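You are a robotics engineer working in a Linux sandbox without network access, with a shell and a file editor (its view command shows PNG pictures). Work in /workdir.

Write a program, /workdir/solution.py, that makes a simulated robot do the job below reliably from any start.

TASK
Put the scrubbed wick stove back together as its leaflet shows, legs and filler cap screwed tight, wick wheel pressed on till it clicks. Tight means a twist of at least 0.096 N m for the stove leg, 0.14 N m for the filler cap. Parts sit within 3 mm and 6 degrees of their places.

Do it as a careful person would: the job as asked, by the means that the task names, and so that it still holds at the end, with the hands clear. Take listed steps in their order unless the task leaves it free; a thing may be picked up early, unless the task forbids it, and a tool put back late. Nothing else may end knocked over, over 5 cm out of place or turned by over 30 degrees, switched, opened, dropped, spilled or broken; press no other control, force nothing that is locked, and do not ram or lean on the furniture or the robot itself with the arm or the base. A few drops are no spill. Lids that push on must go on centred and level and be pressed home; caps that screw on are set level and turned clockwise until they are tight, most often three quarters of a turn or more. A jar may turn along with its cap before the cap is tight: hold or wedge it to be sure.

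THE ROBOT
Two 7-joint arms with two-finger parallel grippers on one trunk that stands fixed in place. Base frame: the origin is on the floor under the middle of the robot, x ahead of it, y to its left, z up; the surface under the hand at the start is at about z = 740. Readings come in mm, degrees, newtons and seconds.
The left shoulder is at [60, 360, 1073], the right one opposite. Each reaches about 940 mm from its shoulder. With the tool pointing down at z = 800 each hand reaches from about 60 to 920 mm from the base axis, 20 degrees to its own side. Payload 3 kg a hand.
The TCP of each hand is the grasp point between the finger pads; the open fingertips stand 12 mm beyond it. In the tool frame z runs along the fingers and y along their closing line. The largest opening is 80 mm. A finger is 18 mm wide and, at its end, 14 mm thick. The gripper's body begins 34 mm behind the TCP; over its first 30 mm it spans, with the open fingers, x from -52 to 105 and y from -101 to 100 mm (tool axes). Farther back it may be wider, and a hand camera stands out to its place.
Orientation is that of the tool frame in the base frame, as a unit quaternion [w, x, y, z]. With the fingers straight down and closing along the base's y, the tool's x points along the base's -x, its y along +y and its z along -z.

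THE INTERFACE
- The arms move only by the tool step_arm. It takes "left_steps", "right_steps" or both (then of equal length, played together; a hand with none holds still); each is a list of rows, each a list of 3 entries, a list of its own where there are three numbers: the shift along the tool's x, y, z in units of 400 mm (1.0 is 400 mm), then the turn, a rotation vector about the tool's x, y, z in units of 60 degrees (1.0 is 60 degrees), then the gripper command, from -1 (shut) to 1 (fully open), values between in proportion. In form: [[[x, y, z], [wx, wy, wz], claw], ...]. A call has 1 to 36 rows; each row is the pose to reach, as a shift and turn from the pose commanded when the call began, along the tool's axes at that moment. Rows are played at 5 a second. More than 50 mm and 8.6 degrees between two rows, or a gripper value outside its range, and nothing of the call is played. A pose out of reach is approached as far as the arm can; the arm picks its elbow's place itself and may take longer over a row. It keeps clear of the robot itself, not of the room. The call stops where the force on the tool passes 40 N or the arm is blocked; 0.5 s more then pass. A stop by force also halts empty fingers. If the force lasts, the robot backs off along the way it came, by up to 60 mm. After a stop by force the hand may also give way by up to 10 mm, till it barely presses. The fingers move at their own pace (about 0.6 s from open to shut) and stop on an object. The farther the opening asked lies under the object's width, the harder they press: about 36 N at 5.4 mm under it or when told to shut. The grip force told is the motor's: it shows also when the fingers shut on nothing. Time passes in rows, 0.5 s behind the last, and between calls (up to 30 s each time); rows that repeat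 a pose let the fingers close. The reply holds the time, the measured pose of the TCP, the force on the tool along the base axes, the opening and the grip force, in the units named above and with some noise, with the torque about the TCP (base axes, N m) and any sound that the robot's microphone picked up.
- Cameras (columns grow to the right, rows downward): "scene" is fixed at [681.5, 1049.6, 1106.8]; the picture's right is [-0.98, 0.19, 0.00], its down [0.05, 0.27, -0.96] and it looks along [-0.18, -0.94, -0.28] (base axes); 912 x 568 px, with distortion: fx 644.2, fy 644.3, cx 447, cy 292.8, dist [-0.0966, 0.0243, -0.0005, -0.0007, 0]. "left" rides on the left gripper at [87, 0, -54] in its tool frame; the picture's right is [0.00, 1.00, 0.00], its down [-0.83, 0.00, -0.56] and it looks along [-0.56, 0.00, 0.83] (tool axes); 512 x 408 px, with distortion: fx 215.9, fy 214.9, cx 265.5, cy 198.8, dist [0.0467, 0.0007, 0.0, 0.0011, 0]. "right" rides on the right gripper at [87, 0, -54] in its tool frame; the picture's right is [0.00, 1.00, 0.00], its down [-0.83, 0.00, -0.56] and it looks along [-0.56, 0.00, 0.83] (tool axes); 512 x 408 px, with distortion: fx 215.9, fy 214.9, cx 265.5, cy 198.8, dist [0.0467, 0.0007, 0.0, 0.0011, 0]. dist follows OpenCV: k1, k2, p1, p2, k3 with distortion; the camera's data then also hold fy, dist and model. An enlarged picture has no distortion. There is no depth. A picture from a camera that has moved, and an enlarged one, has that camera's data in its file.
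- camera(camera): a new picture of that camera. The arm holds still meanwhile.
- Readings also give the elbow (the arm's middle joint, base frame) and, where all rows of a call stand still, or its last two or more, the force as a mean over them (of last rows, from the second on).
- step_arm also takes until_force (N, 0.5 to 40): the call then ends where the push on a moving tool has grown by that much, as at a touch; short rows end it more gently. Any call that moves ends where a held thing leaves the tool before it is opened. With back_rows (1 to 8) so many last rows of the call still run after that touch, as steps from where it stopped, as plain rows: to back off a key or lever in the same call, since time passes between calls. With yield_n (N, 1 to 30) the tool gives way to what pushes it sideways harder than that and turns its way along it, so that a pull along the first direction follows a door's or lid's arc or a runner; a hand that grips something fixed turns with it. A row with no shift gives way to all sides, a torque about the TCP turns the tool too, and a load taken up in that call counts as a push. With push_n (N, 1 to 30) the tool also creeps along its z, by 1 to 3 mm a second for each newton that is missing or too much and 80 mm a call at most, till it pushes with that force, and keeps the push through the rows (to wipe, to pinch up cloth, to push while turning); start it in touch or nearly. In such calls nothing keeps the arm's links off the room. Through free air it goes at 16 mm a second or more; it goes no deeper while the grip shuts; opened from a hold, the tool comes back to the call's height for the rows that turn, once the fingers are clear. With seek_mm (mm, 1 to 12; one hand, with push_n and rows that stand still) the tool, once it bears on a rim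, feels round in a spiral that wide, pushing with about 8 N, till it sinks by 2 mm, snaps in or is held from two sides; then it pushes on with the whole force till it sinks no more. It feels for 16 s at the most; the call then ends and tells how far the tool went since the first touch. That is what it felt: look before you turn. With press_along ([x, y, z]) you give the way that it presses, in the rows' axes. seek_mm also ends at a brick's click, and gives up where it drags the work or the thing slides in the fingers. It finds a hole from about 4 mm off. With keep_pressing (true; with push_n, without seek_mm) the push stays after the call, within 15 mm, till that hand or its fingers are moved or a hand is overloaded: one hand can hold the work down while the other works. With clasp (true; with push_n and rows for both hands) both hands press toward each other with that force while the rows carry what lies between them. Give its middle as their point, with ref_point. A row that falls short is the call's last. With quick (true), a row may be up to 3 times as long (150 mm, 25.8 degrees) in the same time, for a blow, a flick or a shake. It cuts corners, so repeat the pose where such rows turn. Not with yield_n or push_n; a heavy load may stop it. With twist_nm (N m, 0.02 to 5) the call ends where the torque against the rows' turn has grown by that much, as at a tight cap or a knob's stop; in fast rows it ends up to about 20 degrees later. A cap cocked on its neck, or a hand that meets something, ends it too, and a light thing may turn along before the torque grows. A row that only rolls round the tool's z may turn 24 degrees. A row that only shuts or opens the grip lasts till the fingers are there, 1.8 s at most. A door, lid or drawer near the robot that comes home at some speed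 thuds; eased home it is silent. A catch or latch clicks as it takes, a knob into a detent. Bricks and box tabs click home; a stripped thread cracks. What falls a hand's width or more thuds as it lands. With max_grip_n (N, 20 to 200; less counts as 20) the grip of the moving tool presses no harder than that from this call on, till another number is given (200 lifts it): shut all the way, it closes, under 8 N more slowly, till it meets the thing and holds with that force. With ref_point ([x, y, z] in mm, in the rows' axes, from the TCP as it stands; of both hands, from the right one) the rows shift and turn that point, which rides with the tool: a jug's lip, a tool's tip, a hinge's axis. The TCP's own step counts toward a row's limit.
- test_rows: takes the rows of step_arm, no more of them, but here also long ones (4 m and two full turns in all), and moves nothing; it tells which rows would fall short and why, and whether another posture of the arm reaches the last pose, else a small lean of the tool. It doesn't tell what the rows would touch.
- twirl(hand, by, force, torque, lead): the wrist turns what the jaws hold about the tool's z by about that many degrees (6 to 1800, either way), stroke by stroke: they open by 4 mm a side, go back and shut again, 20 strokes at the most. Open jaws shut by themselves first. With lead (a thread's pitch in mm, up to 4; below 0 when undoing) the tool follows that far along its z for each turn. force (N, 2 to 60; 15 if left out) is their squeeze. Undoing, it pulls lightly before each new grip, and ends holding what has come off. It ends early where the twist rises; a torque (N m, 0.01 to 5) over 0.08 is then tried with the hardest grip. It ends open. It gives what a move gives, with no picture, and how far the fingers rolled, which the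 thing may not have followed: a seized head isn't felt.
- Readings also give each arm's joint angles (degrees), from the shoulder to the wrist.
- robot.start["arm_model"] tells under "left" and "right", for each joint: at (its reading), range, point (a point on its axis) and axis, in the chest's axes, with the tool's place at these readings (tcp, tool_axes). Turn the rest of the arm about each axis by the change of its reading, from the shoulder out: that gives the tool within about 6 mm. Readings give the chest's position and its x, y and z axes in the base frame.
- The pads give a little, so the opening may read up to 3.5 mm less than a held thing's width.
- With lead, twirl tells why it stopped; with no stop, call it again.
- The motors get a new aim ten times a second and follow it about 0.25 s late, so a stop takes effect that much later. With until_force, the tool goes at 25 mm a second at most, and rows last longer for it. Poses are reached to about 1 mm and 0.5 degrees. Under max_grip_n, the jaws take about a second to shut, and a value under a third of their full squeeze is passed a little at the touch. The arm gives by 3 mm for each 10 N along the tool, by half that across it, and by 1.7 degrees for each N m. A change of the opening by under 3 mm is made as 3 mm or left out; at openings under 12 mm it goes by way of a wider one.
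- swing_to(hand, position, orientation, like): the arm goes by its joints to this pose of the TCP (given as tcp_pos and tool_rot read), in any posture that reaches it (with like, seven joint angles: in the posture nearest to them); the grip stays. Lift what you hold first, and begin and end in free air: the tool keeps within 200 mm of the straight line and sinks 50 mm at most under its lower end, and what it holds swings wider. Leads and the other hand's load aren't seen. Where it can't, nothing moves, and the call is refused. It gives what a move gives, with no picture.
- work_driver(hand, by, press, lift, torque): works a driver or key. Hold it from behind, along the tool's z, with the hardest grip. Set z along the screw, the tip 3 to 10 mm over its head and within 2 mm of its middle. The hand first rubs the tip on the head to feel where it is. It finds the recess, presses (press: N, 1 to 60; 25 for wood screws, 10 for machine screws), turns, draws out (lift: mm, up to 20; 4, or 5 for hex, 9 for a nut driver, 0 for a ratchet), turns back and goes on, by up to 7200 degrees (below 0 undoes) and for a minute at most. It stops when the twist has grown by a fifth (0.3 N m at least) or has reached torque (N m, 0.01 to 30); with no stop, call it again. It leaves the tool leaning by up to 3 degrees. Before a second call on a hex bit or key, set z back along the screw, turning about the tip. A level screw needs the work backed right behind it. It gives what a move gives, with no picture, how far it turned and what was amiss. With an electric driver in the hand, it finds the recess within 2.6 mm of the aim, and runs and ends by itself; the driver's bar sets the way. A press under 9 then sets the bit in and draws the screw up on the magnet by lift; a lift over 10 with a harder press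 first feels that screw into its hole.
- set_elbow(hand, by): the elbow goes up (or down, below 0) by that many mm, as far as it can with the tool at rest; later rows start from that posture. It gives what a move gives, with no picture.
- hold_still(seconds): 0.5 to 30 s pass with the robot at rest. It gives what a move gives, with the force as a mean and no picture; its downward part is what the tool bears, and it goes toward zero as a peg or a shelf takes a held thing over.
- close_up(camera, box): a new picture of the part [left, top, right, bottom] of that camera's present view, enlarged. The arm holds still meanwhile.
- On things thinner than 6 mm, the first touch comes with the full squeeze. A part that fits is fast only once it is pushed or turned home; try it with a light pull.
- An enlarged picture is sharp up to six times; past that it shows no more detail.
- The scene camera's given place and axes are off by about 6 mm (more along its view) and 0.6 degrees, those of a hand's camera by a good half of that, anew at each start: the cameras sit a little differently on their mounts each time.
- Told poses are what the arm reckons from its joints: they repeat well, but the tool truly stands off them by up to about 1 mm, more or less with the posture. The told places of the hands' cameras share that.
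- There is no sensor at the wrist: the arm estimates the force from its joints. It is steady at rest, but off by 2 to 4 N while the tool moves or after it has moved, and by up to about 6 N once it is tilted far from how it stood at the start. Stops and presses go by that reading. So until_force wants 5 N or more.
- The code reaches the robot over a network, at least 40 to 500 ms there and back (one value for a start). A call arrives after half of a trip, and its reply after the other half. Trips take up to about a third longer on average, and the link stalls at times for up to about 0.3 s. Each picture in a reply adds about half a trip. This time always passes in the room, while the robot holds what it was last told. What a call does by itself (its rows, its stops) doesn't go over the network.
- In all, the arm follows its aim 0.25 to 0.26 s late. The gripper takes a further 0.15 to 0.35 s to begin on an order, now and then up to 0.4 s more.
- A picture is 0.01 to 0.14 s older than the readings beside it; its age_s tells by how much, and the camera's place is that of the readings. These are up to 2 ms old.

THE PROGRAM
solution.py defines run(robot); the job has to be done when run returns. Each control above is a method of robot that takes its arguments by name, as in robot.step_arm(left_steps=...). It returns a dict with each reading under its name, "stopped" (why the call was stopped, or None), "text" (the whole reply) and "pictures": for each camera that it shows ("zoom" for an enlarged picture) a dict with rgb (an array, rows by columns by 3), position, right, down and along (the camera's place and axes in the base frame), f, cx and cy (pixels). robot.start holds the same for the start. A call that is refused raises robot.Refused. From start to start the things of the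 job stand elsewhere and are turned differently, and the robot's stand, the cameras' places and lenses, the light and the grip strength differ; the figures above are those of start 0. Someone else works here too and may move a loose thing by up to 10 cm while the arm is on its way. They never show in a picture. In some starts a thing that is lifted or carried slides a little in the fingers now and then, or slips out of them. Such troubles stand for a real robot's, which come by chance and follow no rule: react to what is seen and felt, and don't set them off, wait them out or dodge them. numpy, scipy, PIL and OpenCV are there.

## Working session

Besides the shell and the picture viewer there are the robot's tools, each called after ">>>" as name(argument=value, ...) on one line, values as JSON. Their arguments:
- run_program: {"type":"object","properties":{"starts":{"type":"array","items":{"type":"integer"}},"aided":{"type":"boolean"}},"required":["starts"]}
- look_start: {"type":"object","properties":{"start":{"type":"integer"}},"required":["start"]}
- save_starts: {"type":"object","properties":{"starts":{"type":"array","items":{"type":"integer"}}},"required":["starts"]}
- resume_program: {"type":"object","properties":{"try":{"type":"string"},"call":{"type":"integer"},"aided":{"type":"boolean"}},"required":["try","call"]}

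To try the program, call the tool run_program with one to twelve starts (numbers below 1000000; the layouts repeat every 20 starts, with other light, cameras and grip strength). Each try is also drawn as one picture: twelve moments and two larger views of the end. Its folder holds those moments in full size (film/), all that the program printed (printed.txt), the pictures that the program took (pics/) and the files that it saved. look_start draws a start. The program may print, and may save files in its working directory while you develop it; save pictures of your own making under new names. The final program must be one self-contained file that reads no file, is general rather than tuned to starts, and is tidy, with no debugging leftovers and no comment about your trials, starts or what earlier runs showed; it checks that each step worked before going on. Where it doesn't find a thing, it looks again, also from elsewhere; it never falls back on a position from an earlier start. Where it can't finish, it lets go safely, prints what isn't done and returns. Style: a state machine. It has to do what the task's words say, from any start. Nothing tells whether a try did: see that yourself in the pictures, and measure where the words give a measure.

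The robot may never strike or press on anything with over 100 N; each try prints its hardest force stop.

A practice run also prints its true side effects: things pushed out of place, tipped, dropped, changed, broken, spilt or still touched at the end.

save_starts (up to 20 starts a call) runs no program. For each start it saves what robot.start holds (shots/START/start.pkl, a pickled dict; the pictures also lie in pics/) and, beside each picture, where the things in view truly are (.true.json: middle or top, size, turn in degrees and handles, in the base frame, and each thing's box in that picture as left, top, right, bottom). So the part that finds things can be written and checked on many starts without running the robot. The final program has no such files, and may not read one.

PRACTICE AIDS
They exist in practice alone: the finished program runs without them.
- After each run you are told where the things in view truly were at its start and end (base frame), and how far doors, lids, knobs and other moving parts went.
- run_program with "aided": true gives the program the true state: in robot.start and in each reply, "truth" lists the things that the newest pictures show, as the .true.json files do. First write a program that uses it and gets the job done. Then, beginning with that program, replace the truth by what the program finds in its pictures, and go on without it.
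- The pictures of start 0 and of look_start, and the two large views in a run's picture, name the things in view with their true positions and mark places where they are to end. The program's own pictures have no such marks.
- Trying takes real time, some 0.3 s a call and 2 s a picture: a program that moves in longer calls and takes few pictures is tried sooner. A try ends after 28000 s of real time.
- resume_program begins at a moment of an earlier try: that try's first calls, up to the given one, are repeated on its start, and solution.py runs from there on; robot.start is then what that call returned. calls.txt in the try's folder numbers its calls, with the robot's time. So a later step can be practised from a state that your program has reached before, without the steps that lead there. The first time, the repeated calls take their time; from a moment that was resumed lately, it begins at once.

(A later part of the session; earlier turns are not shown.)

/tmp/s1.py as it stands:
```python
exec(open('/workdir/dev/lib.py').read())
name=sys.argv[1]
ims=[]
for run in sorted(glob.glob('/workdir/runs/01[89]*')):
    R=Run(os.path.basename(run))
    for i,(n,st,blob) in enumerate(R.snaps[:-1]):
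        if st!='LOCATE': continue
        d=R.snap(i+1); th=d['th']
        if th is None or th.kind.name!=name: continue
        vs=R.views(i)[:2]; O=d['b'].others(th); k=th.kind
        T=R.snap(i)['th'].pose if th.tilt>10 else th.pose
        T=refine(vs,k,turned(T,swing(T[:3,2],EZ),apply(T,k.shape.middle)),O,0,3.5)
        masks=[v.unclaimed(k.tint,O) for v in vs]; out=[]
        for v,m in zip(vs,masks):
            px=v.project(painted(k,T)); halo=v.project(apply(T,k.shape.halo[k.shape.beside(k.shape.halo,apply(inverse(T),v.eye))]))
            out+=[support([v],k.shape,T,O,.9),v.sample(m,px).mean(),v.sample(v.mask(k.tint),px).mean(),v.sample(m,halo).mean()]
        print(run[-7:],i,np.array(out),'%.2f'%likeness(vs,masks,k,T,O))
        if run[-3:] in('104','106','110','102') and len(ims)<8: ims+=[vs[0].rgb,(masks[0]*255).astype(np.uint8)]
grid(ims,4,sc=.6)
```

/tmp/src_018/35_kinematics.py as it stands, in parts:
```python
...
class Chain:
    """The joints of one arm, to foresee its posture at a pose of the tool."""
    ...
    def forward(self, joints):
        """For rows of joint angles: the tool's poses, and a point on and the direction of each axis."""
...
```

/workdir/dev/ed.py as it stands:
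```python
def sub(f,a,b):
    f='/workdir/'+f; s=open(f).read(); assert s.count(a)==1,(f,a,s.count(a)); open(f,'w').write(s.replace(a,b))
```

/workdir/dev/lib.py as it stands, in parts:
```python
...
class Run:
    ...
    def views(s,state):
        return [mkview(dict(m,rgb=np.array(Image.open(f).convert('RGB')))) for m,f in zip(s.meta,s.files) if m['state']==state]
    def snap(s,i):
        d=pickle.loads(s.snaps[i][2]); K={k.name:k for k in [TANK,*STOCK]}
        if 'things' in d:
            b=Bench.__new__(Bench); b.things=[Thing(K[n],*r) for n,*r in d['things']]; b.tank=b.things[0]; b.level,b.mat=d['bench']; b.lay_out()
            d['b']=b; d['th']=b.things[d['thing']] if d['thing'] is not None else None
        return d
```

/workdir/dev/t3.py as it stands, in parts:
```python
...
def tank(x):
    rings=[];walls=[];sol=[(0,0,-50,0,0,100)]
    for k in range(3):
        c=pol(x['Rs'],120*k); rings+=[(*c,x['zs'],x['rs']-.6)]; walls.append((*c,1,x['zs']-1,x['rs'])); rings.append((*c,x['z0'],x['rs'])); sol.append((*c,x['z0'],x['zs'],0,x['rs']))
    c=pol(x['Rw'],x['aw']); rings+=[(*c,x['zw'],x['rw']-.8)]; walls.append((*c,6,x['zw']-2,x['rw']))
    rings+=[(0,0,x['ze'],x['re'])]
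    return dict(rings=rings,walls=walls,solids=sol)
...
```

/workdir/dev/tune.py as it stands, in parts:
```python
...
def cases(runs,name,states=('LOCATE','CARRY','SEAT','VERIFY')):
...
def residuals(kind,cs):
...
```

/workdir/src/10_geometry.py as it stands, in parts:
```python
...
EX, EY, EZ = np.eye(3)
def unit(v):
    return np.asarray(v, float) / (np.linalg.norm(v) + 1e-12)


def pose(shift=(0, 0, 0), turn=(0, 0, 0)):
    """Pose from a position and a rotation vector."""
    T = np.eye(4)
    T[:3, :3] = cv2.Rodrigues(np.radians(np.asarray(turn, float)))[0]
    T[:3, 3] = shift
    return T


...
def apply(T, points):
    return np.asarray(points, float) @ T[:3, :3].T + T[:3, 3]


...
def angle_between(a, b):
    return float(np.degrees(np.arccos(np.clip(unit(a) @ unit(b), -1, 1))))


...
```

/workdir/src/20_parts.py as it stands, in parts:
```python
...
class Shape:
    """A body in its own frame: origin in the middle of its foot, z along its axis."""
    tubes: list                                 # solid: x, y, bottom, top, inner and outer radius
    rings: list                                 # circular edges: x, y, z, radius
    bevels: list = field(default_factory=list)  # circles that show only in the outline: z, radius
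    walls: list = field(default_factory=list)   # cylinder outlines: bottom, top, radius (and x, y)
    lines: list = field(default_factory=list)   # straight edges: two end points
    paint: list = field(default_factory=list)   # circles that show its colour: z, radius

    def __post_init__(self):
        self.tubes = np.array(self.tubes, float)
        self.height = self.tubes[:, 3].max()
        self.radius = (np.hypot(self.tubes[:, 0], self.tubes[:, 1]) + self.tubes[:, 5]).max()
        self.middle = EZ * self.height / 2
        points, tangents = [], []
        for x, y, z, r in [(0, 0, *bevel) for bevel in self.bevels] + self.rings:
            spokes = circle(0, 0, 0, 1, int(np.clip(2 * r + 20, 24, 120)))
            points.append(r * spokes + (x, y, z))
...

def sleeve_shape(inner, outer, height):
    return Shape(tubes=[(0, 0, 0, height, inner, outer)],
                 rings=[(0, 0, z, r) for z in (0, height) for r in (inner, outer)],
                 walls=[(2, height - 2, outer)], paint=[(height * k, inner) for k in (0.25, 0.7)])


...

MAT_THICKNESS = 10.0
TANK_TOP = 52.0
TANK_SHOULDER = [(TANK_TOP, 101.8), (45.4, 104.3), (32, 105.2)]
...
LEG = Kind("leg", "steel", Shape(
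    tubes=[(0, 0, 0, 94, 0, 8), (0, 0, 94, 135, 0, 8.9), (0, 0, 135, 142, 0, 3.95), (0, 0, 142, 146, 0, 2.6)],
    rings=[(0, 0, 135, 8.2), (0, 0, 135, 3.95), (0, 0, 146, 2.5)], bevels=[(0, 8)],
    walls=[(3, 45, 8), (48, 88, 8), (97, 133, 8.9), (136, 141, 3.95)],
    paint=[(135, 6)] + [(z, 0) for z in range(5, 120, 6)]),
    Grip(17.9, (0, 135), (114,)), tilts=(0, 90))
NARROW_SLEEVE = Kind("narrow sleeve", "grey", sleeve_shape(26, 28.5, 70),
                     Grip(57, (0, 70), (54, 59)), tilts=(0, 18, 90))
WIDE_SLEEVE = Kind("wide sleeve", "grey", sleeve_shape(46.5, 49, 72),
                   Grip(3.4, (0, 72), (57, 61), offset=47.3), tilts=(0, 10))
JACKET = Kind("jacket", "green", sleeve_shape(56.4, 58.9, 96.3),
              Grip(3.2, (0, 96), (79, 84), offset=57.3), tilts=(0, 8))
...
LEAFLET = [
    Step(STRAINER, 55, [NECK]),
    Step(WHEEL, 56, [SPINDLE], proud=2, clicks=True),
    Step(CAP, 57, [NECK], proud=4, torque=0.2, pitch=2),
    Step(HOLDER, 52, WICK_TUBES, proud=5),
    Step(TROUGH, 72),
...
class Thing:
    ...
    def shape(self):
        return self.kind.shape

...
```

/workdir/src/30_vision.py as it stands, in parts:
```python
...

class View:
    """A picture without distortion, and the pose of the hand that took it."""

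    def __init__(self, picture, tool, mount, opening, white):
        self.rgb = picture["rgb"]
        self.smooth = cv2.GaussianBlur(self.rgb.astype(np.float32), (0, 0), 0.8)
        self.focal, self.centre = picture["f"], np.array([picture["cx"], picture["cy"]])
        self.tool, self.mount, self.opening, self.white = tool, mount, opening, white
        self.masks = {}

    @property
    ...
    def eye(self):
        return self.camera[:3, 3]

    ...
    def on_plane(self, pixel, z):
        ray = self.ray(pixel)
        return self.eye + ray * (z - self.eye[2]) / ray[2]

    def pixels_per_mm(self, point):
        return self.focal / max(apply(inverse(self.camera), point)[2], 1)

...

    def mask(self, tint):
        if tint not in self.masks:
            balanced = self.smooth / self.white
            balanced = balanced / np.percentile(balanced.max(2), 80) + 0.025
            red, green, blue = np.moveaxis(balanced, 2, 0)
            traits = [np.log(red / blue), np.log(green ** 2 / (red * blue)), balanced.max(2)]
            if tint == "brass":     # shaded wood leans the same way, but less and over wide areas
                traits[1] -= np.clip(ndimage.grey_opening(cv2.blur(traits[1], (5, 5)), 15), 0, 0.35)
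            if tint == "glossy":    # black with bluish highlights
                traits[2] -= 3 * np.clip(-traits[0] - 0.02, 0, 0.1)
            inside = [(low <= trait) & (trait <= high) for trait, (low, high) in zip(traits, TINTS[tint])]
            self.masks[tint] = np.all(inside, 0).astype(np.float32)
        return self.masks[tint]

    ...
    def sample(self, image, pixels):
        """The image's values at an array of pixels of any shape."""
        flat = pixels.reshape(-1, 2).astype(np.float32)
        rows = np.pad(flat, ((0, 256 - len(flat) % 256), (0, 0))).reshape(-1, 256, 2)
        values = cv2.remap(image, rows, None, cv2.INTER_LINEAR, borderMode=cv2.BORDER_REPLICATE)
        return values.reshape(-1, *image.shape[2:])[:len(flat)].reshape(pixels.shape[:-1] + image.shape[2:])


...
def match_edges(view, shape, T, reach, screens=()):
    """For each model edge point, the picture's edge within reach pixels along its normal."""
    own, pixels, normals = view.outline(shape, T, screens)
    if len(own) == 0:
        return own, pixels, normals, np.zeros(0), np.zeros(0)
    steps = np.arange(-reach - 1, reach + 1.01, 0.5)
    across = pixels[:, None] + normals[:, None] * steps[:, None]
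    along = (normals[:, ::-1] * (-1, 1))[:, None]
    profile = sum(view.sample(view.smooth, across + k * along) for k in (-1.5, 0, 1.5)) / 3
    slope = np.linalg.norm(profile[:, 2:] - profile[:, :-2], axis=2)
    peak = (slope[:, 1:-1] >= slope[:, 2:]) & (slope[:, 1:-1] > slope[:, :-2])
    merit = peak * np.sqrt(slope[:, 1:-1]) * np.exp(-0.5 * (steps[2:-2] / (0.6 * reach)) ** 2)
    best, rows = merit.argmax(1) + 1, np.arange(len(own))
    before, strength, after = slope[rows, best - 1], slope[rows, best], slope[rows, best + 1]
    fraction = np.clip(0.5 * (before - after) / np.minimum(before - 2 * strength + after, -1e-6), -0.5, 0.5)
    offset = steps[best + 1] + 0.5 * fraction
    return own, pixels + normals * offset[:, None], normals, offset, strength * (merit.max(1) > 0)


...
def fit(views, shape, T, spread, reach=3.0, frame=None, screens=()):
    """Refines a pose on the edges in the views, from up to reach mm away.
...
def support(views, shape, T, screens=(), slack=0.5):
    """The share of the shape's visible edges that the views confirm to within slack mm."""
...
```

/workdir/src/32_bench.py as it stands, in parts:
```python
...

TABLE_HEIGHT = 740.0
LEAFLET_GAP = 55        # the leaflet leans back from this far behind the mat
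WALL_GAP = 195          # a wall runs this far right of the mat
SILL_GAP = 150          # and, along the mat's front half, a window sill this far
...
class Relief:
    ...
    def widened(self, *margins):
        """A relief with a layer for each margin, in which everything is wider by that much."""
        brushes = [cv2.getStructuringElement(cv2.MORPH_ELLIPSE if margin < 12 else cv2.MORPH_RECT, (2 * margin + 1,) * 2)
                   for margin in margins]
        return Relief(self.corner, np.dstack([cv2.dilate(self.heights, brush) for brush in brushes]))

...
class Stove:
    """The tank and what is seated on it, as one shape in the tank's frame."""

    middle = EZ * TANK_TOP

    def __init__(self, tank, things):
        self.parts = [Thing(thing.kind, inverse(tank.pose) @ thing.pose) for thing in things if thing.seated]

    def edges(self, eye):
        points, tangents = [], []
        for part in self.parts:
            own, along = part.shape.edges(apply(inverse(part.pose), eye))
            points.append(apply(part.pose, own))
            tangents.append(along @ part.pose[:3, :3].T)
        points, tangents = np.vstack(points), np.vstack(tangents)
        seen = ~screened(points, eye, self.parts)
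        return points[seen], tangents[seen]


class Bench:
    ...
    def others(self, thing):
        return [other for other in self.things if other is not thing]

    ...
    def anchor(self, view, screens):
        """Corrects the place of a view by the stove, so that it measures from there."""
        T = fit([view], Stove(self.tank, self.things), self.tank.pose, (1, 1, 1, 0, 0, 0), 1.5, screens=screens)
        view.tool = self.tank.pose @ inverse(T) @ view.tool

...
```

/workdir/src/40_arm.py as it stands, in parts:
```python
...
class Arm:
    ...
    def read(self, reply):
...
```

View /tmp/m.png

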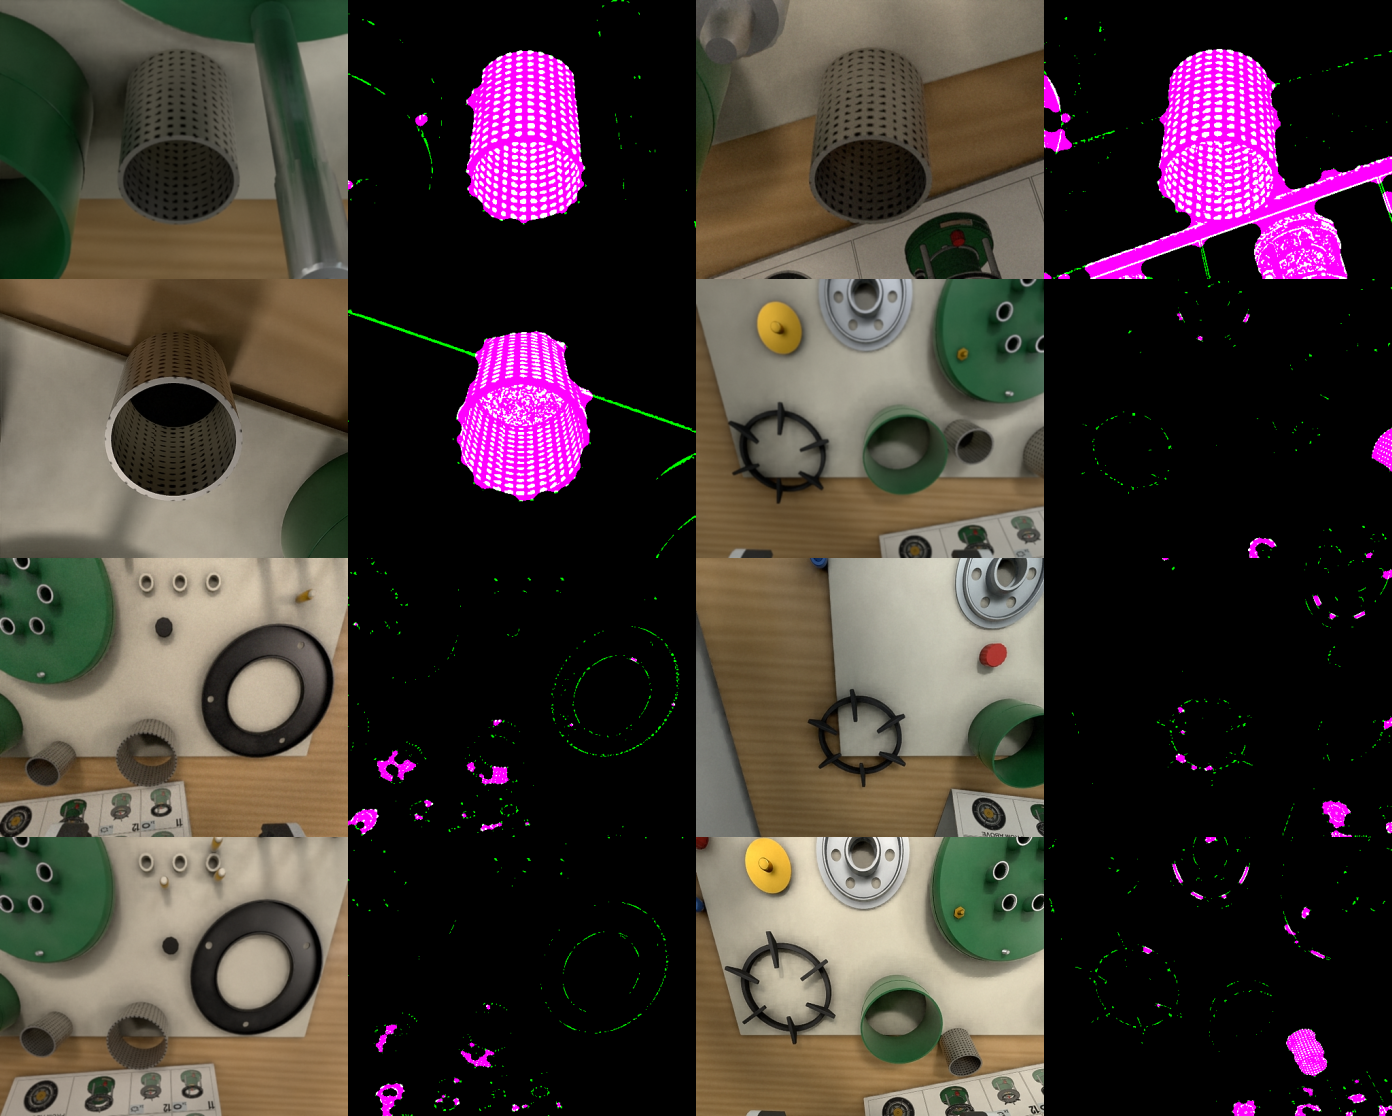

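```bash
cd /workdir; cat dev/ed.py; cp -r src /tmp/src_019; python - <<'E'
exec(open('/workdir/dev/ed.py').read())
sub('20_parts.py','''    paint: list = field(default_factory=list)   # circles that show its colour: z, radius
''','''    paint: list = field(default_factory=list)   # circles that show its colour: z, radius
    pierced: bool = False                       # whether its wall is full of small holes
''')
sub('20_parts.py','''def sleeve_shape(inner, outer, height):
    return Shape(tubes=[(0, 0, 0, height, inner, outer)],''','''def sleeve_shape(inner, outer, height, pierced):
    return Shape(tubes=[(0, 0, 0, height, inner, outer)], pierced=pierced,''')
sub('20_parts.py','sleeve_shape(26, 28.5, 70)','sleeve_shape(26, 28.5, 70, True)')
sub('20_parts.py','sleeve_shape(46.5, 49, 72)','sleeve_shape(46.5, 49, 72, True)')
sub('20_parts.py','sleeve_shape(56.4, 58.9, 96.3)','sleeve_shape(56.4, 58.9, 96.3, False)')
sub('30_vision.py','''        self.masks = {}
''','''        self.masks, self.closings = {}, {}
''')
sub('30_vision.py','''    def mask(self, tint):
''','''    def without_holes(self, point):
        """The picture with the dark dots of a pierced wall at the point filled in."""
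        radius = int(min(1.6 * self.pixels_per_mm(point), 15))
        if radius not in self.closings:
            self.closings[radius] = cv2.morphologyEx(self.smooth, cv2.MORPH_CLOSE, disc(radius))
        return self.closings[radius]

    def dotted(self):
        """Where the picture is thick with dark dots."""
        radius = int(np.clip(2.2 * self.pixels_per_mm(self.on_plane(self.centre, TABLE_HEIGHT + 50)), 2, 12))
        grey, slant = self.smooth.mean(2) + 4, np.eye(2 * radius + 1, dtype=np.uint8)
        strokes = [slant, slant[::-1].copy(), slant.max(0, keepdims=True), slant.max(1, keepdims=True)]
        dots = grey < 0.94 * np.min([cv2.morphologyEx(grey, cv2.MORPH_CLOSE, stroke) for stroke in strokes], 0)
        patches = cv2.morphologyEx(dots.astype(np.uint8), cv2.MORPH_CLOSE, disc(2 * radius))
        return cv2.morphologyEx(patches, cv2.MORPH_OPEN, disc(radius))

    def mask(self, tint):
''')
sub('30_vision.py','''            self.masks[tint] = np.all(inside, 0).astype(np.float32)
''','''            self.masks[tint] = np.float32(np.all(inside, 0) | (self.dotted() if tint == "grey" else False))
''')
sub('30_vision.py','''class View:
''','''def disc(radius):
    return cv2.getStructuringElement(cv2.MORPH_ELLIPSE, (2 * radius + 1,) * 2)


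class View:
''')
sub('30_vision.py','''    profile = sum(view.sample(view.smooth, across''','''    image = view.without_holes(apply(T, shape.middle)) if shape.pierced else view.smooth
    profile = sum(view.sample(image, across''')
sub('32_bench.py','''    middle = EZ * TANK_TOP
''','''    middle, pierced = EZ * TANK_TOP, False
''')
sub('32_bench.py','''TABLE_HEIGHT = 740.0
''','')
sub('20_parts.py','''MAT_THICKNESS = 10.0
''','''TABLE_HEIGHT = 740.0
MAT_THICKNESS = 10.0
''')
E
python /tmp/s1.py "narrow sleeve"; cat > /tmp/s3.py <<'E'
exec(open('/workdir/dev/lib.py').read())
name=sys.argv[1]
for run in sorted(glob.glob('/workdir/runs/01[89]*')):
    R=Run(os.path.basename(run))
    for i,(n,st,blob) in enumerate(R.snaps[:-1]):
        if st!='VERIFY': continue
        d=R.snap(i+1); th=d['th']
        if th is None or th.kind.name!=name: continue
        vs=R.views(i)[:2]; O=d['b'].others(th); k=th.kind; b=d['b']
        for v in vs: b.anchor(v,[th])
        step=[s for s in LEAFLET if s.kind is k][0]; place=b.tank.pose@pose((0,0,step.height)); out=''
        for p in (False,True):
            k.shape.pierced=p
            for lean in (0,3):
                T=fit(vs,k.shape,place,(3,3,3,lean,lean,0),3,screens=O); off=inverse(place)@T
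                out+=' | %5.1f%5.1f%5.1f'%tuple(apply(off,k.shape.middle)-k.shape.middle)+(' t%.1f'%angle_between(T[:3,2],EZ) if lean else '')+' s%.2f'%support(vs,k.shape,T,O,.8)
        print(run[-3:],i,out)
E
python /tmp/s3.py "narrow sleeve"
```

```text
def sub(f,a,b):
    f='/workdir/'+f; s=open(f).read(); assert s.count(a)==1,(f,a,s.count(a)); open(f,'w').write(s.replace(a,b))
tart100 112 [0.86 0.63 0.63 0.25 0.85 0.65 0.65 0.29] 0.66
tart101 112 [0.79 0.64 0.64 0.   0.67 0.5  0.5  0.29] 0.57
tart105 85 [0.64 0.51 0.51 0.   0.62 0.16 0.16 0.  ] 0.41
tart105 91 [0.75 0.85 0.85 0.14 0.72 0.71 0.71 0.5 ] 0.62
tart105 121 [0.7  0.72 0.72 0.25 0.76 0.82 0.82 0.  ] 0.65
tart107 115 [0.74 0.34 0.34 0.   0.78 0.72 0.72 0.17] 0.60
tart102 112 [0.71 0.25 0.25 0.   0.77 0.4  0.4  0.  ] 0.45
tart102 123 [0.73 0.45 0.45 0.   0.65 0.26 0.26 0.  ] 0.44
tart104 112 [0.63 0.23 0.23 0.   0.7  0.3  0.3  0.  ] 0.36
tart104 121 [0.81 0.37 0.37 0.09 0.76 0.22 0.22 0.  ] 0.45
tart106 118 [0.79 0.34 0.34 0.   0.83 0.17 0.17 0.  ] 0.44
tart109 154 [0.95 0.44 0.44 0.   0.62 0.55 0.55 0.14] 0.57
tart110 123 [0.77 0.37 0.37 0.   0.82 0.6  0.6  0.  ] 0.59
tart112 123 [0.79 0.27 0.27 0.   0.8  0.25 0.25 0.  ] 0.41
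tart115 126 [0.74 0.58 0.58 0.   0.79 0.65 0.65 0.34] 0.61
tart119 133 [0.82 0.29 0.29 0.   0.82 0.13 0.13 0.03] 0.41
tart123 157 [0.73 0.65 0.65 0.   0.74 0.55 0.55 0.  ] 0.58
tart128 112 [0.59 0.48 0.48 0.14 0.66 0.68 0.68 0.  ] 0.50
100 118  |  -0.4  0.1 -1.2 s0.71 |  -1.1 -0.1 -1.1 t2.4 s0.82 |  -0.4  0.1 -1.2 s0.71 |  -1.1 -0.1 -1.1 t2.4 s0.82
101 118  |  -0.1  0.3 -1.1 s0.71 |  -0.8 -0.6 -0.9 t2.3 s0.73 |  -0.1  0.3 -1.1 s0.71 |  -0.8 -0.6 -0.9 t2.3 s0.73
105 127  |   0.1 -0.7 -1.2 s0.75 |  -0.4 -0.0 -1.0 t1.9 s0.76 |   0.1 -0.7 -1.2 s0.75 |  -0.4 -0.0 -1.0 t1.9 s0.76
107 121  |   1.3  0.5 -1.4 s0.76 |   1.9  1.0 -1.4 t2.2 s0.85 |   1.3  0.5 -1.4 s0.76 |   1.9  1.0 -1.4 t2.2 s0.85
102 129  |   0.1  0.7 -1.0 s0.67 |  -0.3 -0.1 -0.8 t1.9 s0.68 |   0.1  0.7 -1.0 s0.67 |  -0.3 -0.1 -0.8 t1.9 s0.68
104 127  |  -0.7  0.3 -1.9 s0.66 |  -1.7  0.5 -2.0 t2.3 s0.83 |  -0.7  0.3 -1.9 s0.66 |  -1.7  0.5 -2.0 t2.3 s0.83
104 133  |  -0.1  0.9 -0.8 s0.62 |  -1.3  1.2 -0.6 t3.1 s0.76 |  -0.1  0.9 -0.8 s0.62 |  -1.3  1.2 -0.6 t3.1 s0.76
104 139  |   0.4  0.1 -0.9 s0.71 |   1.0 -0.2 -0.8 t2.0 s0.78 |   0.4  0.1 -0.9 s0.71 |   1.0 -0.2 -0.8 t2.0 s0.78
106 124  |  -0.8  0.7 -1.4 s0.73 |  -1.7  1.0 -1.5 t2.8 s0.83 |  -0.8  0.7 -1.4 s0.73 |  -1.7  1.0 -1.5 t2.8 s0.83
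106 130  |  -0.2  1.1 -1.4 s0.73 |  -1.0  0.2 -1.3 t2.4 s0.75 |  -0.2  1.1 -1.4 s0.73 |  -1.0  0.2 -1.3 t2.4 s0.75
109 160  |   0.8 -0.8 -1.3 s0.79 |   1.4 -1.3 -1.3 t2.4 s0.84 |   0.8 -0.8 -1.3 s0.79 |   1.4 -1.3 -1.3 t2.4 s0.84
110 129  |  -0.1 -0.7 -1.1 s0.76 |  -0.6 -1.2 -1.0 t2.2 s0.82 |  -0.1 -0.7 -1.1 s0.76 |  -0.6 -1.2 -1.0 t2.2 s0.82
112 129  |   1.3  0.4 -1.1 s0.70 |   1.2  1.2 -1.0 t2.1 s0.77 |   1.3  0.4 -1.1 s0.70 |   1.2  1.2 -1.0 t2.1 s0.77
115 132  |  -0.5 -0.7 -1.0 s0.73 |  -1.2 -1.1 -1.0 t2.4 s0.78 |  -0.5 -0.7 -1.0 s0.73 |  -1.2 -1.1 -1.0 t2.4 s0.78
119 139  |   0.0 -0.2 -0.8 s0.78 |   0.6  0.2 -0.9 t2.0 s0.84 |   0.0 -0.2 -0.8 s0.78 |   0.6  0.2 -0.9 t2.0 s0.84
123 163  |   0.2 -0.0 -0.8 s0.77 |  -0.0  0.6 -0.7 t1.5 s0.73 |   0.2 -0.0 -0.8 s0.77 |  -0.0  0.6 -0.7 t1.5 s0.73
128 118  |  -0.7  0.2 -1.4 s0.76 |  -1.0  0.9 -1.3 t2.3 s0.80 |  -0.7  0.2 -1.4 s0.76 |  -1.0  0.9 -1.3 t2.3 s0.80Traceback (most recent call last):
  File "<stdin>", line 2, in <module>
  File "<string>", line 2, in sub
FileNotFoundError: [Errno 2] No such file or directory: '/workdir/20_parts.py'
```

```bash
cd /workdir; cat > dev/ed.py <<'E'
import os
def sub(f,a,b):
    f='/workdir/'+(f if '/' in f else 'src/'+f); s=open(f).read(); assert s.count(a)==1,(f,a,s.count(a)); open(f,'w').write(s.replace(a,b))
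E
python - <<'E'
exec(open('/workdir/dev/ed.py').read())
sub('20_parts.py','''    paint: list = field(default_factory=list)   # circles that show its colour: z, radius
''','''    paint: list = field(default_factory=list)   # circles that show its colour: z, radius
    pierced: bool = False                       # whether its wall is full of small holes
''')
sub('20_parts.py','''def sleeve_shape(inner, outer, height):
    return Shape(tubes=[(0, 0, 0, height, inner, outer)],''','''def sleeve_shape(inner, outer, height, pierced):
    return Shape(tubes=[(0, 0, 0, height, inner, outer)], pierced=pierced,''')
sub('20_parts.py','sleeve_shape(26, 28.5, 70)','sleeve_shape(26, 28.5, 70, True)')
sub('20_parts.py','sleeve_shape(46.5, 49, 72)','sleeve_shape(46.5, 49, 72, True)')
sub('20_parts.py','sleeve_shape(56.4, 58.9, 96.3)','sleeve_shape(56.4, 58.9, 96.3, False)')
sub('30_vision.py','''        self.masks = {}
''','''        self.masks, self.closings = {}, {}
''')
sub('30_vision.py','''    def mask(self, tint):
''','''    def without_holes(self, point):
        """The picture with the dark dots of a pierced wall at the point filled in."""
        radius = int(min(1.6 * self.pixels_per_mm(point), 15))
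        if radius not in self.closings:
            self.closings[radius] = cv2.morphologyEx(self.smooth, cv2.MORPH_CLOSE, disc(radius))
        return self.closings[radius]

    def dotted(self):
        """Where the picture is thick with dark dots."""
        radius = int(np.clip(2.2 * self.pixels_per_mm(self.on_plane(self.centre, TABLE_HEIGHT + 50)), 2, 12))
        grey, slant = self.smooth.mean(2) + 4, np.eye(2 * radius + 1, dtype=np.uint8)
        strokes = [slant, slant[::-1].copy(), slant.max(0, keepdims=True), slant.max(1, keepdims=True)]
        dots = grey < 0.94 * np.min([cv2.morphologyEx(grey, cv2.MORPH_CLOSE, stroke) for stroke in strokes], 0)
        patches = cv2.morphologyEx(dots.astype(np.uint8), cv2.MORPH_CLOSE, disc(2 * radius))
        return cv2.morphologyEx(patches, cv2.MORPH_OPEN, disc(radius))

    def mask(self, tint):
''')
sub('30_vision.py','''            self.masks[tint] = np.all(inside, 0).astype(np.float32)
''','''            self.masks[tint] = np.float32(np.all(inside, 0) | (self.dotted() if tint == "grey" else False))
''')
sub('30_vision.py','''class View:
''','''def disc(radius):
    return cv2.getStructuringElement(cv2.MORPH_ELLIPSE, (2 * radius + 1,) * 2)


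class View:
''')
sub('30_vision.py','''    profile = sum(view.sample(view.smooth, across''','''    image = view.without_holes(apply(T, shape.middle)) if shape.pierced else view.smooth
    profile = sum(view.sample(image, across''')
sub('32_bench.py','''    middle = EZ * TANK_TOP
''','''    middle, pierced = EZ * TANK_TOP, False
''')
sub('32_bench.py','''TABLE_HEIGHT = 740.0
''','')
sub('20_parts.py','''MAT_THICKNESS = 10.0
''','''TABLE_HEIGHT = 740.0
MAT_THICKNESS = 10.0
''')
E
python /tmp/s1.py "narrow sleeve" | cut -c1-70 | head -12; python /tmp/s3.py "narrow sleeve" | head -9; python /tmp/s3.py "wide sleeve" | head -9; cat > /tmp/s4.py <<'E'
exec(open('/workdir/dev/tune.py').read().split("if __name__")[0])
RUNS=sorted(os.path.basename(p) for p in glob.glob('/workdir/runs/01[89]*'))
for kind in (NARROW_SLEEVE,WIDE_SLEEVE):
  for sts in (('LOCATE',),('CARRY','SEAT'),('VERIFY',)):
    cs=[c for c in cases(RUNS,kind.name,sts) if c[4][2,2]>.99 or sts[0]=='CARRY']; print('==',kind.name,sts,len(cs)); residuals(kind,cs)
E
python /tmp/s4.py
```

```text
tart100 112 [0.75 1.   1.   0.25 0.77 1.   1.   0.29] 0.74
tart101 112 [0.79 0.95 0.95 0.   0.6  1.   1.   0.29] 0.69
tart105 85 [0.4  1.   1.   0.   0.35 0.98 0.98 0.17] 0.37
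tart105 91 [0.67 1.   1.   0.14 0.64 0.99 0.99 0.5 ] 0.62
tart105 121 [0.62 0.96 0.96 0.25 0.76 1.   1.   0.  ] 0.69
tart107 115 [0.66 1.   1.   0.   0.74 1.   1.   0.17] 0.70
tart102 112 [0.65 1.   1.   0.08 0.77 1.   1.   0.  ] 0.71
tart102 123 [0.74 0.95 0.95 0.   0.58 0.85 0.85 0.  ] 0.64
tart104 112 [0.61 1.   1.   0.   0.64 0.82 0.82 0.  ] 0.61
tart104 121 [0.8  1.   1.   0.12 0.64 0.85 0.85 0.  ] 0.70
tart106 118 [0.76 1.   1.   0.14 0.77 0.95 0.95 0.  ] 0.76
tart109 154 [0.83 0.96 0.96 0.   0.46 1.   1.   0.14] 0.65
100 118  |  -0.4  0.1 -1.2 s0.71 |  -1.1 -0.1 -1.1 t2.4 s0.82 |  -0.4  0.2 -1.1 s0.65 |  -1.2 -0.0 -1.1 t2.6 s0.79
101 118  |  -0.1  0.3 -1.1 s0.71 |  -0.8 -0.6 -0.9 t2.3 s0.73 |  -0.1  0.4 -1.1 s0.61 |  -0.9 -0.6 -0.9 t2.5 s0.68
105 127  |   0.1 -0.7 -1.2 s0.75 |  -0.4 -0.0 -1.0 t1.9 s0.76 |   0.2 -0.7 -1.1 s0.69 |  -0.5 -0.1 -0.9 t1.9 s0.72
107 121  |   1.3  0.5 -1.4 s0.76 |   1.9  1.0 -1.4 t2.2 s0.85 |   1.2  0.7 -1.4 s0.69 |   1.9  1.1 -1.3 t2.4 s0.77
102 129  |   0.1  0.7 -1.0 s0.67 |  -0.3 -0.1 -0.8 t1.9 s0.68 |   0.1  0.7 -1.0 s0.60 |  -0.7  0.8 -0.9 t2.2 s0.70
104 127  |  -0.7  0.3 -1.9 s0.66 |  -1.7  0.5 -2.0 t2.3 s0.83 |  -0.7  0.3 -1.8 s0.63 |  -1.7  0.5 -2.0 t2.5 s0.81
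104 133  |  -0.1  0.9 -0.8 s0.62 |  -1.3  1.2 -0.6 t3.1 s0.76 |  -0.1  1.0 -0.7 s0.58 |  -1.3  1.1 -0.5 t3.0 s0.71
104 139  |   0.4  0.1 -0.9 s0.71 |   1.0 -0.2 -0.8 t2.0 s0.78 |   0.5  0.1 -0.8 s0.65 |  -0.3  0.4 -0.8 t2.4 s0.74
106 124  |  -0.8  0.7 -1.4 s0.73 |  -1.7  1.0 -1.5 t2.8 s0.83 |  -0.7  0.7 -1.3 s0.66 |  -1.7  1.0 -1.4 t3.0 s0.80
100 126  |  -0.4  0.0 -2.2 s0.82 |  -1.1 -0.0 -1.6 t0.8 s0.84 |  -0.3  0.0 -2.3 s0.68 |   0.1 -0.2 -2.5 t0.7 s0.69
101 126  |  -0.6 -0.4 -1.9 s0.80 |  -1.3 -0.1 -1.3 t1.7 s0.89 |  -1.2 -0.3 -1.2 s0.71 |  -1.3 -0.0 -1.2 t1.4 s0.80
105 135  |  -0.1  0.5 -0.8 s0.82 |  -0.4  0.5 -0.8 t0.5 s0.84 |  -0.1  0.5 -0.8 s0.74 |  -1.0  0.8 -0.9 t1.3 s0.75
107 129  |   0.2 -0.4 -0.2 s0.81 |   0.2 -0.2 -0.2 t0.7 s0.85 |   0.1 -0.6 -0.2 s0.70 |  -0.1  0.0  0.0 t1.1 s0.74
102 137  |   0.3 -0.2 -1.2 s0.83 |   0.0 -0.2 -1.1 t0.6 s0.84 |   0.2 -0.1 -1.0 s0.70 |  -0.5  0.5 -0.6 t2.1 s0.75
104 147  |  -0.6 -0.0 -0.3 s0.82 |  -0.4  0.1 -0.2 t0.6 s0.87 |  -0.7 -0.0 -0.2 s0.72 |  -0.4  0.3 -0.1 t0.5 s0.76
106 138  |   0.1 -0.3 -0.7 s0.84 |  -0.1 -0.3 -0.7 t0.6 s0.84 |   0.0 -0.3 -0.6 s0.71 |  -0.2 -0.6 -0.5 t0.9 s0.69
109 168  |   0.5 -0.1 -1.6 s0.79 |   0.3  0.3 -1.4 t1.6 s0.84 |   0.3 -0.0 -1.3 s0.60 |   0.1  0.5 -1.2 t2.4 s0.76
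110 137  |  -0.2 -1.2 -1.0 s0.70 |   0.0 -0.4 -0.1 t1.8 s0.75 |   0.0 -1.7 -1.2 s0.75 |  -0.4 -0.3 -0.1 t1.9 s0.68
== narrow sleeve ('LOCATE',) 14
('ring', 0, 26) n 423 dr -0.18 dz 0.29 good 0.68
('ring', 0, 28.5) n 1022 dr -0.05 dz 0.40 good 0.46
('ring', 70, 26) n 2016 dr -0.17 dz -0.02 good 0.57
('ring', 70, 28.5) n 2156 dr -0.09 dz 0.00 good 0.55
('wall', 2, 28.5) n 1120 dr -0.17 dz 0.00 good 0.37
== narrow sleeve ('CARRY', 'SEAT') 39
('ring', 0, 26) n 414 dr -0.02 dz -0.38 good 0.78
('ring', 0, 28.5) n 1274 dr 0.03 dz -0.11 good 0.57
('ring', 70, 26) n 2310 dr -0.05 dz -0.02 good 0.86
('ring', 70, 28.5) n 2138 dr 0.07 dz 0.03 good 0.73
('wall', 2, 28.5) n 1356 dr -0.04 dz 0.00 good 0.75
== narrow sleeve ('VERIFY',) 17
('ring', 0, 26) n 53 dr -0.03 dz 0.23 good 0.70
('ring', 0, 28.5) n 307 dr 0.08 dz -0.11 good 0.15
('ring', 70, 26) n 2448 dr -0.08 dz -0.06 good 0.68
('ring', 70, 28.5) n 2618 dr -0.03 dz 0.13 good 0.64
('wall', 2, 28.5) n 1359 dr -0.12 dz 0.00 good 0.64
== wide sleeve ('LOCATE',) 15
('ring', 0, 46.5) n 1738 dr -0.17 dz 0.15 good 0.61
('ring', 0, 49) n 1358 dr -0.19 dz 0.09 good 0.54
('ring', 72, 46.5) n 3390 dr -0.06 dz 0.03 good 0.66
('ring', 72, 49) n 3540 dr -0.08 dz 0.02 good 0.64
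('wall', 2, 49) n 1200 dr -0.20 dz 0.00 good 0.33
== wide sleeve ('CARRY', 'SEAT') 28
('ring', 0, 46.5) n 1047 dr -0.05 dz -0.28 good 0.52
('ring', 0, 49) n 1170 dr -0.05 dz -0.51 good 0.81
('ring', 72, 46.5) n 2062 dr -0.03 dz 0.02 good 0.88
('ring', 72, 49) n 2215 dr 0.01 dz 0.02 good 0.86
('wall', 2, 49) n 915 dr -0.03 dz 0.00 good 0.88
== wide sleeve ('VERIFY',) 14
('ring', 0, 46.5) n 268 dr 0.06 dz -0.53 good 0.17
('ring', 0, 49) n 594 dr 0.21 dz 0.12 good 0.47
('ring', 72, 46.5) n 2948 dr -0.08 dz 0.04 good 0.77
('ring', 72, 49) n 3017 dr -0.03 dz 0.02 good 0.70
('wall', 2, 49) n 1117 dr -0.07 dz 0.00 good 0.48
```

```bash
cd /workdir; python - <<'E'
exec(open('/workdir/dev/ed.py').read())
sub('20_parts.py','''    pierced: bool = False                       # whether its wall is full of small holes
''','')
sub('20_parts.py','''def sleeve_shape(inner, outer, height, pierced):
    return Shape(tubes=[(0, 0, 0, height, inner, outer)], pierced=pierced,''','''def sleeve_shape(inner, outer, height):
    return Shape(tubes=[(0, 0, 0, height, inner, outer)],''')
sub('20_parts.py','sleeve_shape(26, 28.5, 70, True)','sleeve_shape(26, 28.5, 70)')
sub('20_parts.py','sleeve_shape(46.5, 49, 72, True)','sleeve_shape(46.5, 49, 72)')
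sub('20_parts.py','sleeve_shape(56.4, 58.9, 96.3, False)','sleeve_shape(56.4, 58.9, 96.3)')
sub('30_vision.py','''        self.masks, self.closings = {}, {}
''','''        self.masks = {}
''')
sub('30_vision.py','''    def without_holes(self, point):
        """The picture with the dark dots of a pierced wall at the point filled in."""
        radius = int(min(1.6 * self.pixels_per_mm(point), 15))
        if radius not in self.closings:
            self.closings[radius] = cv2.morphologyEx(self.smooth, cv2.MORPH_CLOSE, disc(radius))
        return self.closings[radius]

''','')
sub('30_vision.py','''        """Where the picture is thick with dark dots."""''','''        """Where the picture is thick with dark dots, as on the pierced sleeves."""''')
sub('30_vision.py','''    image = view.without_holes(apply(T, shape.middle)) if shape.pierced else view.smooth
    profile = sum(view.sample(image, across''','''    profile = sum(view.sample(view.smooth, across''')
sub('32_bench.py','''    middle, pierced = EZ * TANK_TOP, False
''','''    middle = EZ * TANK_TOP
''')
sub('32_bench.py','''        brushes = [cv2.getStructuringElement(cv2.MORPH_ELLIPSE if margin < 12 else cv2.MORPH_RECT, (2 * margin + 1,) * 2)
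                   for margin in margins]
''','''        brushes = [disc(margin) if margin < 12 else np.ones((2 * margin + 1,) * 2) for margin in margins]
''')
E
python /tmp/s1.py "narrow sleeve" | awk '{printf "%s ", $NF}'; echo; python /tmp/s1.py "wide sleeve" | awk '{printf "%s ", $NF}'; echo;  W=230 dev/lg.sh 019_start110 123 127; awk '$1>=505 && $1<=540' runs/019_start110/all.txt | grep -n "leant\|lean" | cut -c1-300; grep -i "leant" -r runs/019_start110/*.txt | cut -c1-300
```

```text
0.82 0.73 0.63 0.69 0.73 0.76 0.74 0.67 0.65 0.77 0.80 0.79 0.80 0.79 0.76 0.81 0.73 0.62 
0.85 0.84 0.65 0.80 0.77 0.83 0.79 0.82 0.67 0.69 0.75 0.77 0.74 0.72 0.71 
[123] #479 t1300 r2950 LOCATE narrow sleeve
    at [790.06  49.13 784.53] by [ 0.28 -0.46  0.38] tilt 0.0 like 0.59 11s
    left cost 5.2 yaw -149>-119 lean 15>15 home True -> PICK
[125] #485 t1308 r2965 PICK narrow sleeve
    #491 {'uf': 12} p[790.2, 48.3, 818.1] F[-0.5, 0.5, -0.5] w67.0 the left forearm leant on something, up to 5 N
    #492 {} p[789.8, 48.0, 818.3] F[-0.1, 0.1, 2.2] w55.5 the left forearm leant on something, up to 7 N
    last look [-0.59 -0.25  0.  ] width 55.5 joints [  21.   57.    7.   66.  -24.   50. -110.]
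[126] #493 t1332 r2999 CARRY narrow sleeve
    #496 in hand: shift [-1.12 -1.18  1.78] turn [1.12 0.16 0.  ] support 0.96
    stove True [0.6  0.29] yaw 0.72 support 0.87
[127] #496 t1341 r3016 SEAT narrow sleeve
    #499 in hand: shift [-0.16 -0.08  0.09] turn [ 0.12 -0.03  0.  ] support 0.97
    stove True [ 0.01 -0.3 ] yaw 0.68 support 0.86
    #501 {'uf': 7} p[555.0, 47.0, 897.6] F[-0.2, 0.1, -0.2] w55.5 
    left 0.4 side [0.1  0.17] F [-0.2  0.1 -0.2]
runs/019_start110/log.txt:    #491 step_arm {'until_force': 12} p[790.2, 48.3, 818.1] F[-0.5, 0.5, -0.5] w67.0 the left forearm leant on something, up to 5 N
runs/019_start110/log.txt:    #492 step_arm {} p[789.8, 48.0, 818.3] F[-0.1, 0.1, 2.2] w55.5 the left forearm leant on something, up to 7 N
```

```bash
cd /workdir; grep -H "leant" runs/*/log.txt | cut -c1-220; cat > /tmp/s5.py <<'E'
exec(open('/workdir/dev/lib.py').read())
R=Run('019_start110'); d=R.snap(125); c=Chain.__new__(Chain); c.__dict__.update(d['arms'][0][5])
line=[l for l in open('/workdir/runs/019_start110/all.txt') if l.startswith(('489 ','490 ','491 ','492 '))]
import re
for l in line:
    print(l[:200])
    j=np.array(eval(re.findall(r'\[[^\]]*\]',l)[-1]))
    T,p,a=c.forward(j[None]); p,a=p[0],a[0]
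    print('elbow',p[3],'p4',p[4],'p5',p[5],'p6',p[6],'axis5',a[5], 'axis3',a[3],'tool',T[0,:3,3])
    for t in d['b'].things:
        if t.kind in(LEG,JACKET,WIDE_SLEEVE):
            P=apply(t.pose,t.shape.surface)
            u=unit(p[4]-p[3]); w=a[5]; n=np.cross(u,w)
            q=(P-p[5])@np.array([u,w,n]).T
            k=np.argmin(np.linalg.norm(q*(q[:,:1]*0+(1,1,1))-np.c_[np.minimum(q[:,0],0),np.clip(q[:,1],0,75),0*q[:,0]],axis=1))
            print('   ',t.kind.name,t.middle,'nearest in forearm frame (along, axis6, normal)',q[k])
E
python /tmp/s5.py
```

```text
runs/017_start8/log.txt:    #294 step_arm {'until_force': 7} p[637.2, -190.0, 860.8] F[-0.8, 1.1, -1.6] w0.0 the right wrist leant on something, up to 11 N
runs/017_start8/log.txt:    #295 step_arm {} p[637.4, -190.1, 861.0] F[-1.0, 1.1, -1.3] w15.0 the right wrist leant on something, up to 16 N
runs/017_start8/log.txt:    #296 step_arm {'until_force': 12} p[637.2, -189.3, 890.0] F[0.2, 1.1, -1.7] w15.0 the right wrist leant on something, up to 16 N
runs/017_start8/log.txt:    #399 step_arm {'until_force': 12} p[370.7, -494.2, 794.5] F[-0.8, 0.5, 0.8] w24.1 the right forearm leant on something, up to 46 N | hardest press of base, trunk or arm so far: 46 N | stops so
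runs/017_start8/log.txt:    #400 step_arm {} p[370.4, -494.5, 793.7] F[-0.8, 0.8, 1.2] w30.2 the right forearm leant on something, up to 12 N | hardest press of base, trunk or arm so far: 46 N | stops so far: 1
runs/017_start8/log.txt:    #401 step_arm {'until_force': 25} p[369.9, -494.1, 854.2] F[-0.5, 1.1, 0.9] w30.2 the right forearm leant on something, up to 11 N | hardest press of base, trunk or arm so far: 46 N | stops so
runs/017_start8/log.txt:    #402 step_arm {} p[369.8, -495.2, 854.5] F[-1.2, 0.9, 0.2] w70.1 the right forearm leant on something, up to 30 N | hardest press of base, trunk or arm so far: 46 N | stops so far: 2 | stopped
runs/017_start8/log.txt:    #403 step_arm {} p[369.6, -495.2, 853.3] F[-0.9, 0.9, 0.4] w76.0 the right forearm leant on something, up to 5 N | hardest press of base, trunk or arm so far: 46 N | stops so far: 2
runs/019_start110/log.txt:    #491 step_arm {'until_force': 12} p[790.2, 48.3, 818.1] F[-0.5, 0.5, -0.5] w67.0 the left forearm leant on something, up to 5 N
runs/019_start110/log.txt:    #492 step_arm {} p[789.8, 48.0, 818.3] F[-0.1, 0.1, 2.2] w55.5 the left forearm leant on something, up to 7 N
489 step_arm left 3 {'until_force': 12} t 1324.6 real 2977 [789.4, 48.9, 838.8] [-0.6, 0.3, -0.7] [-0.05, 0.09, 0.15] 67.0 [20.6, 58.1, 7.2, 65.1, -23.8, 50.9, -110.6] None

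elbow [ 347.78  240.85 1170.25] p4 [ 675.86   75.71 1031.14] p5 [ 675.86   75.71 1031.14] p6 [767.44  35.31 935.42] axis5 [0.59 0.77 0.24] axis3 [ 0.41  0.91 -0.11] tool [789.02  48.71 838.7 ]
    jacket [725.76 -99.08 797.  ] nearest in forearm frame (along, axis6, normal) [ 142.91 -116.57 -111.83]
    wide sleeve [729.29 174.28 784.56] nearest in forearm frame (along, axis6, normal) [  76.02   10.1  -205.5 ]
    leg [644.74  47.06 874.53] nearest in forearm frame (along, axis6, normal) [ 16.97 -58.11 -68.39]
    leg [508.68 123.31 874.53] nearest in forearm frame (along, axis6, normal) [-128.25  -80.05 -122.72]
    leg [510.45 -32.5  874.53] nearest in forearm frame (along, axis6, normal) [ -62.32 -198.59  -59.27]
490 step_arm left 6 {'until_force': 12} t 1326.4 real 2979 [789.3, 49.1, 817.6] [-0.8, -0.4, 0.1] [0.09, -0.05, 0.18] 67.0 [20.7, 60.3, 6.9, 64.3, -24.2, 49.6, -110.1] None

elbow [ 351.03  239.5  1158.17] p4 [ 676.39   76.87 1010.  ] p5 [ 676.39   76.87 1010.  ] p6 [767.55  36.19 913.99] axis5 [0.6  0.77 0.24] axis3 [ 0.41  0.91 -0.1 ] tool [789.07  49.81 817.29]
    jacket [725.76 -99.08 797.  ] nearest in forearm frame (along, axis6, normal) [ 138.75 -111.71  -88.33]
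    wide sleeve [729.29 174.28 784.56] nearest in forearm frame (along, axis6, normal) [  73.74   13.58 -184.31]
    leg [644.74  47.06 874.53] nearest in forearm frame (along, axis6, normal) [ 10.99 -54.41 -48.51]
    leg [508.68 123.31 874.53] nearest in forearm frame (along, axis6, normal) [-132.81  -77.5  -106.29]
    leg [510.45 -32.5  874.53] nearest in forearm frame (along, axis6, normal) [ -61.88 -191.85  -51.13]
491 step_arm left 2 {'until_force': 12} t 1327.4 real 2981 [790.2, 48.3, 818.1] [-0.5, 0.5, -0.5] [-0.07, -0.06, 0.14] 67.0 [20.8, 60.1, 6.7, 64.8, -24.5, 48.6, -109.6] None

elbow [ 350.66  239.36 1159.24] p4 [ 675.33   77.21 1009.07] p5 [ 675.33   77.21 1009.07] p6 [767.28  35.64 914.2 ] axis5 [0.6  0.76 0.25] axis3 [ 0.41  0.91 -0.1 ] tool [790.05  48.93 817.74]
    jacket [725.76 -99.08 797.  ] nearest in forearm frame (along, axis6, normal) [ 139.58 -111.99  -85.44]
    wide sleeve [729.29 174.28 784.56] nearest in forearm frame (along, axis6, normal) [  74.73   12.81 -183.05]
    leg [644.74  47.06 874.53] nearest in forearm frame (along, axis6, normal) [ 11.41 -53.99 -47.13]
    leg [508.68 123.31 874.53] nearest in forearm frame (along, axis6, normal) [-131.49  -78.02 -105.27]
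    leg [510.45 -32.5  874.53] nearest in forearm frame (along, axis6, normal) [ -60.69 -191.74  -48.75]
492 step_arm left 4 {} t 1329.9 real 2993 [789.8, 48.0, 818.3] [-0.1, 0.1, 2.2] [-0.02, 0.01, 0.23] 55.5 [20.9, 60.0, 6.6, 65.0, -24.6, 48.5, -109.5] None

elbow [ 350.37  239.03 1159.78] p4 [ 674.69   76.82 1008.92] p5 [ 674.69   76.82 1008.92] p6 [766.62  35.24 914.04] axis5 [0.6  0.76 0.25] axis3 [ 0.41  0.91 -0.1 ] tool [789.53  48.7  817.64]
    jacket [725.76 -99.08 797.  ] nearest in forearm frame (along, axis6, normal) [ 140.17 -111.35  -84.68]
    wide sleeve [729.29 174.28 784.56] nearest in forearm frame (along, axis6, normal) [  75.33   13.   -182.87]
    leg [644.74  47.06 874.53] nearest in forearm frame (along, axis6, normal) [ 11.86 -53.41 -46.83]
    leg [508.68 123.31 874.53] nearest in forearm frame (along, axis6, normal) [-130.93  -77.85 -105.16]
    leg [510.45 -32.5  874.53] nearest in forearm frame (along, axis6, normal) [ -60.1  -191.25  -48.09]
```

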